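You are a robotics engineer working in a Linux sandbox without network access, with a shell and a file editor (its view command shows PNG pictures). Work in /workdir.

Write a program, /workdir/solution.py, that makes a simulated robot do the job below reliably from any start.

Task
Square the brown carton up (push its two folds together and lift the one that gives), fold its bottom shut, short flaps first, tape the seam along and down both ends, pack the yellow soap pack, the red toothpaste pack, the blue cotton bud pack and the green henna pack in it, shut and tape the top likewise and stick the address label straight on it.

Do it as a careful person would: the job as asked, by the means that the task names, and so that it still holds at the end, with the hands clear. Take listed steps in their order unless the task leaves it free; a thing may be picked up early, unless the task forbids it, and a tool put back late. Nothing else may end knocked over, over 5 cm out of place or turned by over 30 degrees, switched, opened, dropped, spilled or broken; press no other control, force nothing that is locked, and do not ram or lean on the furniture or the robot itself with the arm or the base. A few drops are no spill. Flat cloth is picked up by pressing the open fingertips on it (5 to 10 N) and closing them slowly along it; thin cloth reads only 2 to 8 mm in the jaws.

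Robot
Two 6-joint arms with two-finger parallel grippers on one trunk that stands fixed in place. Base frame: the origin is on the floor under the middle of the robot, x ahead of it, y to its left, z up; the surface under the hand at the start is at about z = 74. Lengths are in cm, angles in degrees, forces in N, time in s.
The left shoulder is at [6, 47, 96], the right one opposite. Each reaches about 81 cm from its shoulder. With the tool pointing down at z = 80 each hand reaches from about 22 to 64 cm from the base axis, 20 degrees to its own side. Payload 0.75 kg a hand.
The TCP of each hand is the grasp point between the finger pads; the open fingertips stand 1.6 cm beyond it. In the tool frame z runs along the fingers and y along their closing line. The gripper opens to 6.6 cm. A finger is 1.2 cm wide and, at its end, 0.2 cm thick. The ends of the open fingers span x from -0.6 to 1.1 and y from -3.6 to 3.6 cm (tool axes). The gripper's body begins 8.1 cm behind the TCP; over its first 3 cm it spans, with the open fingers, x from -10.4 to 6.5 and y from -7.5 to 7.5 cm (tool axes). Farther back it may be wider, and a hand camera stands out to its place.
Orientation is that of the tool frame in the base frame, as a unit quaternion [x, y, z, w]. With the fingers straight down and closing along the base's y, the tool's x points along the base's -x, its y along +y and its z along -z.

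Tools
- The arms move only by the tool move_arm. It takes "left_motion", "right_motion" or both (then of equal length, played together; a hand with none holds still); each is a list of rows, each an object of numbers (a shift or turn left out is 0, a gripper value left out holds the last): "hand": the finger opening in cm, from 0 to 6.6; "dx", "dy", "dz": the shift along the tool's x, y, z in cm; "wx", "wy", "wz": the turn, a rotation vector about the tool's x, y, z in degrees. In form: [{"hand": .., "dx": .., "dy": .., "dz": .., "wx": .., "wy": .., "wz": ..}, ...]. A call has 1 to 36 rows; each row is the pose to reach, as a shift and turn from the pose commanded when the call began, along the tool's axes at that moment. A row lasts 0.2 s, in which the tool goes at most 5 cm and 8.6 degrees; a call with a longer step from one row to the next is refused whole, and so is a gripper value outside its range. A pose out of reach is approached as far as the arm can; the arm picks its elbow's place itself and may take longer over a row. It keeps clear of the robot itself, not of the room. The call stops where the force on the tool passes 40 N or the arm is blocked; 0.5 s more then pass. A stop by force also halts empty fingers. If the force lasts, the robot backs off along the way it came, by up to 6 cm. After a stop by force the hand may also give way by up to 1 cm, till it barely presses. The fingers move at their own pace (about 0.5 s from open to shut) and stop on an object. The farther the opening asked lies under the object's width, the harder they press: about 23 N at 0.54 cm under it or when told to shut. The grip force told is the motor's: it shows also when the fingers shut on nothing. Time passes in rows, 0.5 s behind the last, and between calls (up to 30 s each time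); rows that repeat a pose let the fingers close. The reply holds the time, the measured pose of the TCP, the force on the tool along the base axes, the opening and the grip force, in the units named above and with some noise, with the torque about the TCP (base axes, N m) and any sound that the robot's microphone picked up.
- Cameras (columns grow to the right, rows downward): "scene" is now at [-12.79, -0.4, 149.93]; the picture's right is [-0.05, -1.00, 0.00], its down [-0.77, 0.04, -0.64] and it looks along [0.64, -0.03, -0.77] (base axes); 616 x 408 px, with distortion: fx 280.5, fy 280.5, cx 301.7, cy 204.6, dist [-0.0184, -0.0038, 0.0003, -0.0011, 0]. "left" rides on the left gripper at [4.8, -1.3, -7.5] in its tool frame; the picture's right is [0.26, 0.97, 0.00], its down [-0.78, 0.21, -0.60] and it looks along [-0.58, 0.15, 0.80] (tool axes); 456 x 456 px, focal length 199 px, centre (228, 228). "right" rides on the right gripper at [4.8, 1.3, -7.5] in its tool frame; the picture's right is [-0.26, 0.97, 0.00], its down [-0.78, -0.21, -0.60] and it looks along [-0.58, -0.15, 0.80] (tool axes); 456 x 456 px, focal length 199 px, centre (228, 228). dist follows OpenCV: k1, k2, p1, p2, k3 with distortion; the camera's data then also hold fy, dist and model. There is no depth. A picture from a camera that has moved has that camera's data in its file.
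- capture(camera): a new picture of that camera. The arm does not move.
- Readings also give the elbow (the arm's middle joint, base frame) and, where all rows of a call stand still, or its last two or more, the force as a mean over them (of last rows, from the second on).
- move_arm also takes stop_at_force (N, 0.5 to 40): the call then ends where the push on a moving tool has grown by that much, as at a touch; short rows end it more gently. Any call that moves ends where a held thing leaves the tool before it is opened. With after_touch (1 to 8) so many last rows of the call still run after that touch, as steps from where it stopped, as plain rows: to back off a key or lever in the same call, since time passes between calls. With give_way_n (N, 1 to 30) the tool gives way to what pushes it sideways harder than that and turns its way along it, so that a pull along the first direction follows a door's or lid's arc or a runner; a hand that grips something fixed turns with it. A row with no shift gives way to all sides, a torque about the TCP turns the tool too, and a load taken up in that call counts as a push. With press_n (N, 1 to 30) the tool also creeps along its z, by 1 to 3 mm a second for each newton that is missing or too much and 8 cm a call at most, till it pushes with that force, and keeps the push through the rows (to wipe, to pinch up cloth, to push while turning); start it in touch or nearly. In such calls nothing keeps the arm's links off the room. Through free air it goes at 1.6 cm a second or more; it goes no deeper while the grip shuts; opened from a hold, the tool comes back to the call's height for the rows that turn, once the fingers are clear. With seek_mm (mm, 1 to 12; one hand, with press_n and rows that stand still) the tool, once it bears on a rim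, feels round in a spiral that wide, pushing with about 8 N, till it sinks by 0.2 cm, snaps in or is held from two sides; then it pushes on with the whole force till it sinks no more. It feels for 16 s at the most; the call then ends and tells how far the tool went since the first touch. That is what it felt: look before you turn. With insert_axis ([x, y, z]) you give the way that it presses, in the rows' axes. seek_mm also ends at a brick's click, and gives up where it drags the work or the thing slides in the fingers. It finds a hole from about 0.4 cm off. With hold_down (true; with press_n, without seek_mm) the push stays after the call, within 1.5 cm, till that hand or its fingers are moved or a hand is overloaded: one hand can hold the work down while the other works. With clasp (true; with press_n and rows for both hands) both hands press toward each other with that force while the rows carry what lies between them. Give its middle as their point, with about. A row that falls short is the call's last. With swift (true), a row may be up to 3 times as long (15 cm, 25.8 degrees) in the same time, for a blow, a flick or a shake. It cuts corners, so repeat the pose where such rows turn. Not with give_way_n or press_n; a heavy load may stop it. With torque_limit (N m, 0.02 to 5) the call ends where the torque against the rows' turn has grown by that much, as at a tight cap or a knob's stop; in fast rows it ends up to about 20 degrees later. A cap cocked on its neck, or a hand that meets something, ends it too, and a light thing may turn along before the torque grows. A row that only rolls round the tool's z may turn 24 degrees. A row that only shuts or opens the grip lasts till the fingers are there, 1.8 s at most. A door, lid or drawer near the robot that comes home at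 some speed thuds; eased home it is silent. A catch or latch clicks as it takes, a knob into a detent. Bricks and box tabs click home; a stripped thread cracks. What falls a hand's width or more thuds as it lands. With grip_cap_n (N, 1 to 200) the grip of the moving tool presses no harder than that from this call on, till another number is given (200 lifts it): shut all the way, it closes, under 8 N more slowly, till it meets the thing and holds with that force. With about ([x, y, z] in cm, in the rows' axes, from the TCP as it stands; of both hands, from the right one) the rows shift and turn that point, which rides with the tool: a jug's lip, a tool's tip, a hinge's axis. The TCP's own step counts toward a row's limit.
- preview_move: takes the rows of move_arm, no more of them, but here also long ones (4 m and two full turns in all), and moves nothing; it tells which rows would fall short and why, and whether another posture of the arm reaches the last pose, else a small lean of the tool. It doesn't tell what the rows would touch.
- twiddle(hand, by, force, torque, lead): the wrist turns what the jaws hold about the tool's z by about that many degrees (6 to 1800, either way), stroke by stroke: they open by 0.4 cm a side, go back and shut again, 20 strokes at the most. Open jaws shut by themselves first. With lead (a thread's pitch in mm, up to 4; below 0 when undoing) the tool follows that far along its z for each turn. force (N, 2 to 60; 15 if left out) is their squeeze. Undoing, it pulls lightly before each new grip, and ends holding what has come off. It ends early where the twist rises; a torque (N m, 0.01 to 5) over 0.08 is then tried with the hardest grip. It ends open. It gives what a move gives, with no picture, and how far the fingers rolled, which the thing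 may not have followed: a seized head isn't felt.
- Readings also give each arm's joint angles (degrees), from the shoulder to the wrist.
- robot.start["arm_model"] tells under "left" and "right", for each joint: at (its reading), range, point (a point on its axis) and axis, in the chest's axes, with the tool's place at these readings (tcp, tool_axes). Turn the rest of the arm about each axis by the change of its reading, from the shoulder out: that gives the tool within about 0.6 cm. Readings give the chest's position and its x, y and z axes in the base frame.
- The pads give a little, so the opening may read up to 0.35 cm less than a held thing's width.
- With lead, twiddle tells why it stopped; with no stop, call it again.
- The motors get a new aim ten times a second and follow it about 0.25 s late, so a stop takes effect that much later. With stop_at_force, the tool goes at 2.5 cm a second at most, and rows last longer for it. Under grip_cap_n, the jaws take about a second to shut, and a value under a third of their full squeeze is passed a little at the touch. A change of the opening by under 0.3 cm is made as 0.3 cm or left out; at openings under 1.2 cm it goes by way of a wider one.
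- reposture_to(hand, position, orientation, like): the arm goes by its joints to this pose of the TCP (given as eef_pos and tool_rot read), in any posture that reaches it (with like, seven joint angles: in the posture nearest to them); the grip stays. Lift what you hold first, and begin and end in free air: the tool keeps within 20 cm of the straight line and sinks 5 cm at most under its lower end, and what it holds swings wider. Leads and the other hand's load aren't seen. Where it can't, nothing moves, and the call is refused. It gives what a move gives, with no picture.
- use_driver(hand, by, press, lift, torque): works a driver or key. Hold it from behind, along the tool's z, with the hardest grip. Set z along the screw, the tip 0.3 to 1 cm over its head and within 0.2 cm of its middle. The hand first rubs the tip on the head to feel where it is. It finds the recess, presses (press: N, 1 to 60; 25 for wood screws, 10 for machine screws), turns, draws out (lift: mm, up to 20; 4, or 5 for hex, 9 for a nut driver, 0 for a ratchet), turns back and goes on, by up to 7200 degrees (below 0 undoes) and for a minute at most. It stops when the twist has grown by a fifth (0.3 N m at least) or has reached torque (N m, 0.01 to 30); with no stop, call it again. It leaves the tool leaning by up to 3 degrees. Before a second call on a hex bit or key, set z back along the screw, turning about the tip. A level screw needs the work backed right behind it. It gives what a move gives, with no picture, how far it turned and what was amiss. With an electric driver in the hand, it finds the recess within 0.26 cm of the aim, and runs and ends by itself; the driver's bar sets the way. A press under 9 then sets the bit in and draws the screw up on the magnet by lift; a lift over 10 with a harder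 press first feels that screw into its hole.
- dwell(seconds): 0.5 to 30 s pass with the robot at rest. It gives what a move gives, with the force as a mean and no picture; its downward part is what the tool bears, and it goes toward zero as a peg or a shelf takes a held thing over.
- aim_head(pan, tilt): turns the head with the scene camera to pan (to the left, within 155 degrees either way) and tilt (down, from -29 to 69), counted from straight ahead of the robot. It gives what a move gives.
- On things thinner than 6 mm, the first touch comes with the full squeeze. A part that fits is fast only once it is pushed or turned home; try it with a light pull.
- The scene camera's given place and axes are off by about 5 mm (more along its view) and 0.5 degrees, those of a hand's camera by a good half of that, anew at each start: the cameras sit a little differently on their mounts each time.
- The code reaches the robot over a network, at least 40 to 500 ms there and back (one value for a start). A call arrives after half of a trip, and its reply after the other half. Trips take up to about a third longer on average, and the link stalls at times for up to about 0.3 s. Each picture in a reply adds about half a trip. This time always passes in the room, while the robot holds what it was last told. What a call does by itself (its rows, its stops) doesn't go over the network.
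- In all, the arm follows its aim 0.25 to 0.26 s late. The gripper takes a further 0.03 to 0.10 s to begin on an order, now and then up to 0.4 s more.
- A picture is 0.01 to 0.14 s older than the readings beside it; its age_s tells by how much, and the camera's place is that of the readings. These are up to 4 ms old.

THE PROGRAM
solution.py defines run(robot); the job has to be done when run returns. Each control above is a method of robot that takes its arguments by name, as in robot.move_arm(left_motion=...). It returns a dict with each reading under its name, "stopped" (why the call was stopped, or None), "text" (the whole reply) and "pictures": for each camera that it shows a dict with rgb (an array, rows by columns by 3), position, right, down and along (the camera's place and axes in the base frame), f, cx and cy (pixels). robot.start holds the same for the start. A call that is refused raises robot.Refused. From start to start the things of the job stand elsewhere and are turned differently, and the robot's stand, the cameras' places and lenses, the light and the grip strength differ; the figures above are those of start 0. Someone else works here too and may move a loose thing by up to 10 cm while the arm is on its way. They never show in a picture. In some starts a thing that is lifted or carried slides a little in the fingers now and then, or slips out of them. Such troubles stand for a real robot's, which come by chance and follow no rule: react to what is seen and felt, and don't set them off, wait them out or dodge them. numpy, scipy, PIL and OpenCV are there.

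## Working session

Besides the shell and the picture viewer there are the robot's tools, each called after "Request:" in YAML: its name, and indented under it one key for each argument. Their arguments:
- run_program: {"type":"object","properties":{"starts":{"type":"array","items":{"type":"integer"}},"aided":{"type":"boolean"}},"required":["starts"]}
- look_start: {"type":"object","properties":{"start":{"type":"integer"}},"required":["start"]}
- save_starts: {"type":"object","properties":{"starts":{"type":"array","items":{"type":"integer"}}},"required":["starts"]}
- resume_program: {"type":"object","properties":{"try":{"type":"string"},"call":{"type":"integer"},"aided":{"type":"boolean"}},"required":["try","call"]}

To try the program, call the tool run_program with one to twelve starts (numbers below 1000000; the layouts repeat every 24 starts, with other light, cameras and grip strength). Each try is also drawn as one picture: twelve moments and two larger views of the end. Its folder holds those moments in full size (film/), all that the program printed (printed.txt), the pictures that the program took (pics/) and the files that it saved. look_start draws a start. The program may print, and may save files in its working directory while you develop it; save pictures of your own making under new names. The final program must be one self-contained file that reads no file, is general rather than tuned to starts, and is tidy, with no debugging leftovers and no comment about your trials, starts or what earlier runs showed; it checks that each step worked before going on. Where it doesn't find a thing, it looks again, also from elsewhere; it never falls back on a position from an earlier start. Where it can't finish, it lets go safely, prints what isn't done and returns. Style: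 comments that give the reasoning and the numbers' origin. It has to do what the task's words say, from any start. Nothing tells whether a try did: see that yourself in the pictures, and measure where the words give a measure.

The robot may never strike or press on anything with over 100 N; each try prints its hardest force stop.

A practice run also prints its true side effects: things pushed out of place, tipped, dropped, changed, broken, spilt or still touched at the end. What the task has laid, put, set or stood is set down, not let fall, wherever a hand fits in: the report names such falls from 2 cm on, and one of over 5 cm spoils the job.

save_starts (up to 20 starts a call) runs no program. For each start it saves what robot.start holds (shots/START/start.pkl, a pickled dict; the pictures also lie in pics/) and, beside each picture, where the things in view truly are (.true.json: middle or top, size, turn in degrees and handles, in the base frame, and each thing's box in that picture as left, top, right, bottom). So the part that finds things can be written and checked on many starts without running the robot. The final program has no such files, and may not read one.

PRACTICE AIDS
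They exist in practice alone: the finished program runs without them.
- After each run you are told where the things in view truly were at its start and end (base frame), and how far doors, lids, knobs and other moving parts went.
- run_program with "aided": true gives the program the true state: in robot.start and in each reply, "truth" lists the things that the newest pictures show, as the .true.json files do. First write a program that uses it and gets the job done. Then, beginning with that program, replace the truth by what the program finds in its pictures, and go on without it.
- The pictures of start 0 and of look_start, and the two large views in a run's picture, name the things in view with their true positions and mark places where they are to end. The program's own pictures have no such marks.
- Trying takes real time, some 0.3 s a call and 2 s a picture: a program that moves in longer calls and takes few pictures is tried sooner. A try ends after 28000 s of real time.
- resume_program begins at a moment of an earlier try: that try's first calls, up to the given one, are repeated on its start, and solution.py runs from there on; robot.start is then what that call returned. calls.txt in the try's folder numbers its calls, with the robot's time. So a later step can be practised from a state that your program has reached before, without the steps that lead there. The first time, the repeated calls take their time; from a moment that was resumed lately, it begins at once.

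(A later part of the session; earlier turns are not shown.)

View /workdir/runs/082_start0/film.png

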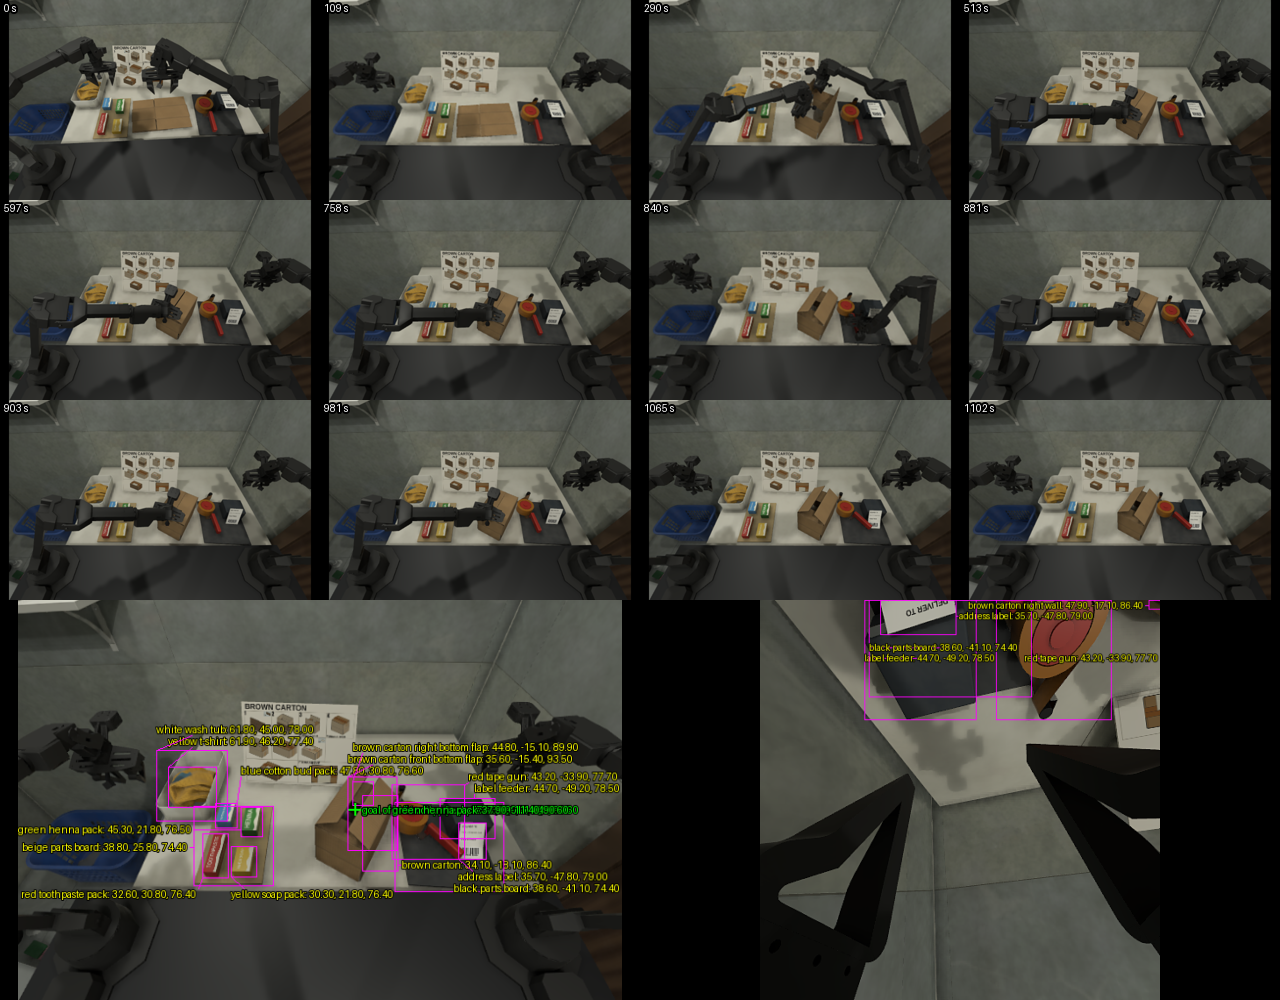

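```bash
cd /workdir && ls && wc -l src/*.py && cat fin.sh mk.sh
```

```text
__pycache__
an1.py
an2.py
an3.py
an4.py
an5.py
b.sh
c1.py
dry.py
dry2.py
ds.py
ed.py
el.py
ev.py
exp
fin.sh
fr.py
gcl.py
gf.py
gl.py
gs.py
lay.py
lb.py
lf.py
lg.py
m.py
mk.sh
mv.py
mv2.py
pics
pk.py
pk2.py
pk3.py
pk4.py
rc.py
rs.py
runs
shots
solution.py
src
src_068
src_073
src_075
src_076
src_081
st.py
start0
t1.py
t2.py
t3.py
t4.py
t5.py
v
   306 src/core.py
    71 src/dbg.py
   148 src/dev.py
   488 src/eyes.py
     8 src/head.py
   932 src/job.py
    98 src/model.py
    14 src/run.py
  2065 total
#!/bin/bash
cd /workdir; cat src/head.py src/core.py src/model.py src/eyes.py src/job.py src/run.py > solution.py; python3 -m py_compile solution.py
#!/bin/bash
# mk.sh [see|verb] [RUN STAGE] [LAST] : builds solution.py for development
cd /workdir; M=$1
python3 - "$@" <<'P' > exp/_cfg.py
import sys,glob,pickle,os
a=sys.argv[1:]
if a[0]=='verb': print('VERB=True')
if len(a)>2 and a[1]!='-':
    r,_,st=a[1].partition('_'); d=glob.glob(f'runs/{int(r):03d}_start'+(st or '*'))[0]; L=pickle.load(open(d+'/log.pkl','rb')); base=int(open(d+'/base.txt').read()) if os.path.exists(d+'/base.txt') else 0
    k,e=next((k,e) for k,e in enumerate(L) if e.get('memo') and e['memo'][0]==int(a[2]))
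    print(f"STATE={e['memo'][1]!r}\nBASE={base+k+1}\nFIRST={a[2]}"); print('resume',d,base+k+1,file=sys.stderr)
if len(a)>3: print(f'LAST={a[3]}')
P
E=src/eyes.py; [ -f $E ] || E=
cat src/core.py src/model.py $E src/job.py src/dev.py exp/_cfg.py $EXTRA > solution.py; python3 -m py_compile solution.py
```

```bash
cd /workdir && cat src/head.py src/core.py src/run.py
```

```text
"""Sets up a flat carton, tapes its bottom, packs it, tapes its top and labels it.

The arms' readings are off by a centimetre or more, so the cameras and the joints are first calibrated on the
flat carton. From then on a model of the carton's walls and flaps is fitted to a scene picture after each step:
that tells whether the step worked, and where the next one has to go. Packs, tape gun and label are found by
colour and shape, and once more by the hand's camera just before they are gripped.

Lengths are in cm, angles in degrees and forces in N, in the base frame unless said otherwise."""
import copy
import math
from contextlib import suppress
from functools import partial
import numpy as np
import cv2
from scipy.spatial.transform import Rotation as Rot
from scipy.optimize import least_squares, minimize

UP = np.array([0.0, 0.0, 1.0])
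SHOULDER = {"left": np.array([6.0, 47.0, 96.0]), "right": np.array([6.0, -47.0, 96.0])}
SIDE = {"left": 1.0, "right": -1.0}


def vec(*a):
    return np.array(a, float)


def unit(v):
    v = np.asarray(v, float)
    return v / np.linalg.norm(v)


def sin(deg):
    return math.sin(math.radians(deg))


def cos(deg):
    return math.cos(math.radians(deg))


def wrap(deg, period=360):
    return (deg + period / 2) % period - period / 2


def level(v):
    return v * vec(1, 1, 0)


def turn(axis, deg):
    return rotation(unit(axis) * deg)


def rotation(degrees):
    """The matrix of a rotation vector."""
    return cv2.Rodrigues(np.radians(degrees))[0]


def heading(deg):
    return vec(math.cos(math.radians(deg)), math.sin(math.radians(deg)), 0)


def frame_zy(z, y):
    """Tool axes with the fingers along z and their closing line as near y as can be."""
    z = unit(z)
    y = unit(np.asarray(y, float) - z * np.dot(y, z))
    return np.column_stack([np.cross(y, z), y, z])


def aim(toward, dip, roll=0.0):
    """Tool axes: fingers toward the azimuth, dip degrees under the level, closing level at roll 0
    (the hand's camera is then under the fingers)."""
    h = heading(toward)
    z = h * math.cos(math.radians(dip)) - UP * math.sin(math.radians(dip))
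    return frame_zy(z, np.cross(UP, h)) @ turn([0, 0, 1], roll)


def angle_between(Ra, Rb):
    return math.degrees(Rot.from_matrix(Ra.T @ Rb).magnitude())


# Link lengths and joint ranges as in robot.start["arm_model"]; the wrist's three axes meet.
UPPER, FORE, HAND, CRANK = 30.58, 30.0, 20.0, 11.23
JOINT_LO = vec(-175, -104, 2, -175, -105, -175)
JOINT_HI = vec(175, 70, 178, 175, 126, 175)


def arm_postures(side, p, R):
    """Joint angles (wrist plain, wrist flipped) that give the pose, or the nearest one in reach, and the reach to spare in cm."""
    w = p - HAND * R[:, 2] - SHOULDER[side]
    az = math.degrees(math.atan2(w[1], w[0]))
    d = np.linalg.norm(w)
    spare = UPPER + FORE - d
    d = min(d, UPPER + FORE - 0.3)
    bend = math.degrees(math.acos(np.clip((d * d - UPPER ** 2 - FORE ** 2) / (2 * UPPER * FORE), -1, 1)))
    lead = math.degrees(math.atan2(FORE * math.sin(math.radians(bend)), UPPER + FORE * math.cos(math.radians(bend))))
    q2 = math.degrees(math.atan2(math.hypot(w[0], w[1]), w[2])) - lead - CRANK
    q3 = bend + CRANK
    M = aim(az, q2 + q3 - 90).T @ R
    a, b, c = Rot.from_matrix(M).as_euler("ZYZ", degrees=True)
    s = -SIDE[side]
    return [vec(s * az, q2, q3, s * wrap(a + k), sign * b, s * wrap(c + k)) for k, sign in ((0, 1), (180, -1))], spare


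def posture(side, p, R, near=None, margin=0.0):
    """The joint angles for a pose that lie nearest to the given ones, within the joints' ranges."""
    both, spare = arm_postures(side, p, R)
    fit = [q for q in both if (q > JOINT_LO + margin).all() and (q < JOINT_HI - margin).all()]
    if spare < margin - 4 or not fit:
        raise OutOfReach(f"the {side} hand can't reach {np.round(p)}")
    return fit[0] if near is None else min(fit, key=lambda q: np.abs(q - near).sum())


def leeway(side, poses):
    """For the wrist plain and flipped: the joint angles at the first pose, and how many degrees the
    joints keep from their stops on the way through all."""
    q = np.array([arm_postures(side, w[0], w[1])[0] for w in poses])
    q = np.unwrap(q, period=360, axis=0)
    return [(q[0, k], np.minimum(q[:, k] - JOINT_LO, JOINT_HI - q[:, k]).min()) for k in (0, 1)]


def ease(side, poses):
    """How many degrees the joints keep from their stops, and the wrist from straight, on the way through the poses."""
    bent = min(abs(arm_postures(side, *pose[:2])[0][0][4]) for pose in poses)
    return min(bent, max(room for _, room in leeway(side, poses)))


def posture_for(side, poses, near):
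    """The nearest posture at the first pose, unless the other leaves clearly more room for the rest."""
    posture(side, *poses[0][:2])
    return min(leeway(side, poses), key=lambda w: np.abs(w[0] - near).sum() + 100 * max(0, 12 - w[1]))[0]


class Trouble(Exception):
    """A step did not go as planned."""


class OutOfReach(Trouble):
    pass


class Arms:
    """Turns paths in the base frame into move_arm rows. Each joint's reading is off by a fixed offset. The
    joints are soft too: each trails its aim by its friction and sags by a slowly changing bias. Either
    makes a centimetre or more at the hand, so the rows allow for all three."""

    FRICTION = vec(0.15, 0.5, 0.45, 0.4, 0.3, 0.3)      # degrees, half the gap between coming from either side

    def __init__(self, robot):
        self.robot = robot
        self.last = robot.start
        self.offset = {side: np.zeros(6) for side in SIDE}      # true joint angles less their readings
        self.cmd = {side: self.pose(side) for side in SIDE}     # where each hand is meant to be
        self.sent = dict(self.cmd)                              # what the robot was told for that
        self.bias = {side: np.zeros(6) for side in SIDE}
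        self.drag = {side: np.zeros(6) for side in SIDE}        # the way each joint last turned, -1 to 1
        self.loaded = False
        self.heard = ""

    def call(self, control, **arguments):
        try:
            self.last = control(**arguments)
        except self.robot.Refused as refusal:
            raise Trouble(refusal) from None

    def reading(self, side):
        return vec(*self.last[side + "_eef_pos"]), Rot.from_quat(self.last[side + "_tool_rot"]).as_matrix()

    def pose(self, side):
        return arm_chain(side, self.angles(side, self.reading(side)) + self.offset[side])[:2]

    def correct(self, side, offset):
        self.cmd[side] = arm_chain(side, self.angles(side, self.cmd[side]) + offset - self.offset[side])[:2]
        self.offset[side] = offset

    def joints(self, side):
        return np.delete(vec(*self.last[side + "_joint angles"]), 2)

    def opening(self, side):
        return self.last[side + "_opening"]

    def angles(self, side, pose, near=None):
        return posture(side, *pose[:2], near=self.joints(side) if near is None else near, margin=-20)

    def lead(self, side, q0, q1):
        """The pose to ask for, so that the joints go from q0 to q1."""
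        self.drag[side] = np.clip(self.drag[side] + (q1 - q0) / 0.15, -1, 1)
        return arm_chain(side, q1 - self.offset[side] - self.bias[side] + self.FRICTION * self.drag[side])[:2]

    def trim(self, side):
        """Learns the bias from a hand that hangs free."""
        lag = self.angles(side, self.reading(side)) - self.angles(side, self.sent[side])
        self.bias[side] = np.clip(lag + self.FRICTION * self.drag[side], -4, 4)

    def play(self, paths, **options):
        """paths: {side: [(p, R, opening), ...]}, one entry a row. Returns why it stopped, or None."""
        n = max(len(path) for path in paths.values())
        paths = {side: path + path[-1:] * (n - len(path)) for side, path in paths.items()}
        done = min(n, 36)
        motions, ends = {}, {}
        for side, path in paths.items():
            p0, R0 = self.sent[side]
            q = self.angles(side, self.cmd[side])
            motions[side + "_motion"] = rows = []
            for row in path[:done]:
                q, before = self.angles(side, row, q), q
                p, R = ends[side] = self.lead(side, before, q)
                shift, swing = R0.T @ (p - p0), Rot.from_matrix(R0.T @ R).as_rotvec(degrees=True)
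                rows.append(dict(zip(("dx", "dy", "dz", "wx", "wy", "wz"), map(float, (*shift, *swing)))))
                if row[2] is not None:
                    rows[-1]["hand"] = float(row[2])
        self.call(self.robot.move_arm, **motions, **options)
        self.heard += str(self.last.get("heard", ""))
        why = self.last["stopped"] or next((key for key in self.last if "out of reach" in key), None)
        idle = {side: self.cmd[side] for side in SIDE if side not in paths}
        # A stop takes the aims of both hands back to where they are, also that of one that only presses.
        for side in SIDE if self.last["stopped"] else paths:
            self.cmd[side], self.sent[side] = (self.pose(side), self.reading(side)) if why else (paths[side][done - 1][:2], ends[side])
        # Card that slides off the fingers is told as a lost load, and rows can't lead through a straight wrist.
        slid, straight = "left the tool" in str(why) and not self.loaded, "this posture" in str(self.last.get(why))
        if slid or straight:
            done = 1 + min(range(done), key=lambda k: sum(
                np.linalg.norm(path[k][0] - self.cmd[side][0]) + angle_between(path[k][1], self.cmd[side][1]) / 5
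                for side, path in paths.items()))
            if straight:
                side = why.split()[0]
                done = next((k + 1 for k in range(done, n) if abs(self.angles(side, paths[side][k])[4]) > 10), n)
                self.repost(side, posture(side, *paths[side][done - 1][:2], near=self.joints(side)))
            why = self.go(step=1.5, swing=3, options=options, **idle, **{side: path[done - 1] for side, path in paths.items()})
        if why or done == n:
            return why
        return self.play({side: path[done:] for side, path in paths.items()}, **options)

    def travel(self, then={}, **goals):
        """Through free air by the joints, so that the wrist never has to spin round a straight line.
        then: the poses that are to follow; the wrist arrives in the posture that can go through them."""
        ways = {}
        for side, (p, R, *grip) in goals.items():
            q0 = self.angles(side, self.cmd[side])
            q1 = posture_for(side, [(p, R)] + then.get(side, []), q0)
            fine = [arm_chain(side, q0 + (q1 - q0) * k)[:2] for k in np.linspace(0, 1, 21)]
            n = 20 * max(max(np.linalg.norm(a[0] - b[0]) / 3.5, angle_between(a[1], b[1]) / 7) for a, b in zip(fine, fine[1:]))
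            n = max(1, math.ceil(max(n, np.abs(q1 - q0).max() / 12)))
            # The first row is short, as it also takes up the change of lead.
            ways[side] = [(q0 + (q1 - q0) * i / n, grip[0] if grip else None) for i in (0.2, *range(1, n + 1))]
        rows = lambda side, way: [(*arm_chain(side, q)[:2], grip) for q, grip in way]
        straight = lambda step: abs(step[0][4]) < 14
        while any(ways.values()):
            # Rows can't lead through a straight wrist, where two of its axes fall together.
            bent = {side: next((i for i, step in enumerate(way) if straight(step)), len(way)) for side, way in ways.items()}
            if any(bent.values()):
                why = self.play({side: rows(side, ways[side][:n]) for side, n in bent.items() if n})
                if why:
                    return why
            for side, n in bent.items():
                way = ways[side]
                if n < len(way):
                    n = next((i for i in range(n, len(way)) if not straight(way[i]) or i > n + 5), len(way) - 1)
                    self.repost(side, way[n][0])
                ways[side] = way[n + 1:]
        for side in goals:
            self.trim(side)
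        return None

    def repost(self, side, q):
        p, R = self.lead(side, self.joints(side), q)
        self.call(self.robot.reposture_to, hand=side, position=p.tolist(), like=np.insert(q, 2, 0).tolist(),
                  orientation=Rot.from_matrix(R).as_quat().tolist())
        self.cmd[side], self.sent[side] = arm_chain(side, q)[:2], (p, R)

    def go(self, step=3.0, swing=6.5, hold=0, options={}, **goals):
        """Straight moves through the waypoints (p, R[, opening]) of each hand, in step with each other."""
        goals = {side: goal if isinstance(goal, list) else [goal] for side, goal in goals.items()}
        paths = {side: [] for side in goals}
        at = {side: self.cmd[side] for side in goals}
        for k in range(max(len(goal) for goal in goals.values())):
            leg = {side: (*goal[min(k, len(goal) - 1)], None)[:3] for side, goal in goals.items()}
            n = max(1, math.ceil(max(max(np.linalg.norm(p - at[side][0]) / step, angle_between(at[side][1], R) / swing)
                                     for side, (p, R, _) in leg.items())))
            for side, (p, R, grip) in leg.items():
                p0, R0 = at[side]
                w = Rot.from_matrix(R0.T @ R).as_rotvec(degrees=True)
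                # A long first row is split, as it also takes up the change of lead.
                split = [0.2] if k == 0 and step > 1.5 else []
                paths[side] += [(p0 + (p - p0) * i / n, R0 @ rotation(w * i / n), grip)
                                for i in (*split, *range(1, n + 1))]
                at[side] = (p, R)
        return self.play({side: path + path[-1:] * hold for side, path in paths.items()}, **options)

    def wait(self, seconds):
        self.call(self.robot.dwell, seconds=seconds)

    def picture(self, camera):
        return self.robot.capture(camera=camera)["pictures"][camera]


def arm_chain(side, q):
    """The TCP's pose at these joint angles, and each joint's (point, axis)."""
    s = -SIDE[side]
    az = s * q[0]
    h, across = heading(az), heading(az + 90)
    lean = math.radians(q[1] + CRANK)
    elbow = SHOULDER[side] + UPPER * (h * math.sin(lean) + UP * math.cos(lean))
    R3 = aim(az, q[1] + q[2] - 90)
    wrist = elbow + FORE * R3[:, 2]
    R4 = R3 @ turn([0, 0, 1], s * q[3])
    R = R4 @ turn([0, 1, 0], q[4]) @ turn([0, 0, 1], s * q[5])
    joints = [(SHOULDER[side], s * UP), (SHOULDER[side], across), (elbow, across),
              (wrist, s * R3[:, 2]), (wrist, R4[:, 1]), (wrist, s * R[:, 2])]
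    return wrist + HAND * R[:, 2], R, joints


def jacobian(side, q):
    """TCP shift (cm) and turn (rad) for a radian of each joint."""
    p, _, joints = arm_chain(side, q)
    return np.array([np.r_[np.cross(a, p - o), a] for o, a in joints]).T


def run(robot):
    job = Job(robot)
    steps = job.steps()
    for k, (_, step) in enumerate(steps):
        try:
            step()
        except Exception as error:      # whatever the cause, the hands must let go and get clear
            print(f"Giving up: {error}. Not done: {', '.join(what for what, _ in steps[k:])}.")
            with suppress(Trouble):
                job.withdraw()
            return
    print("The carton is packed, taped and labelled.")
```

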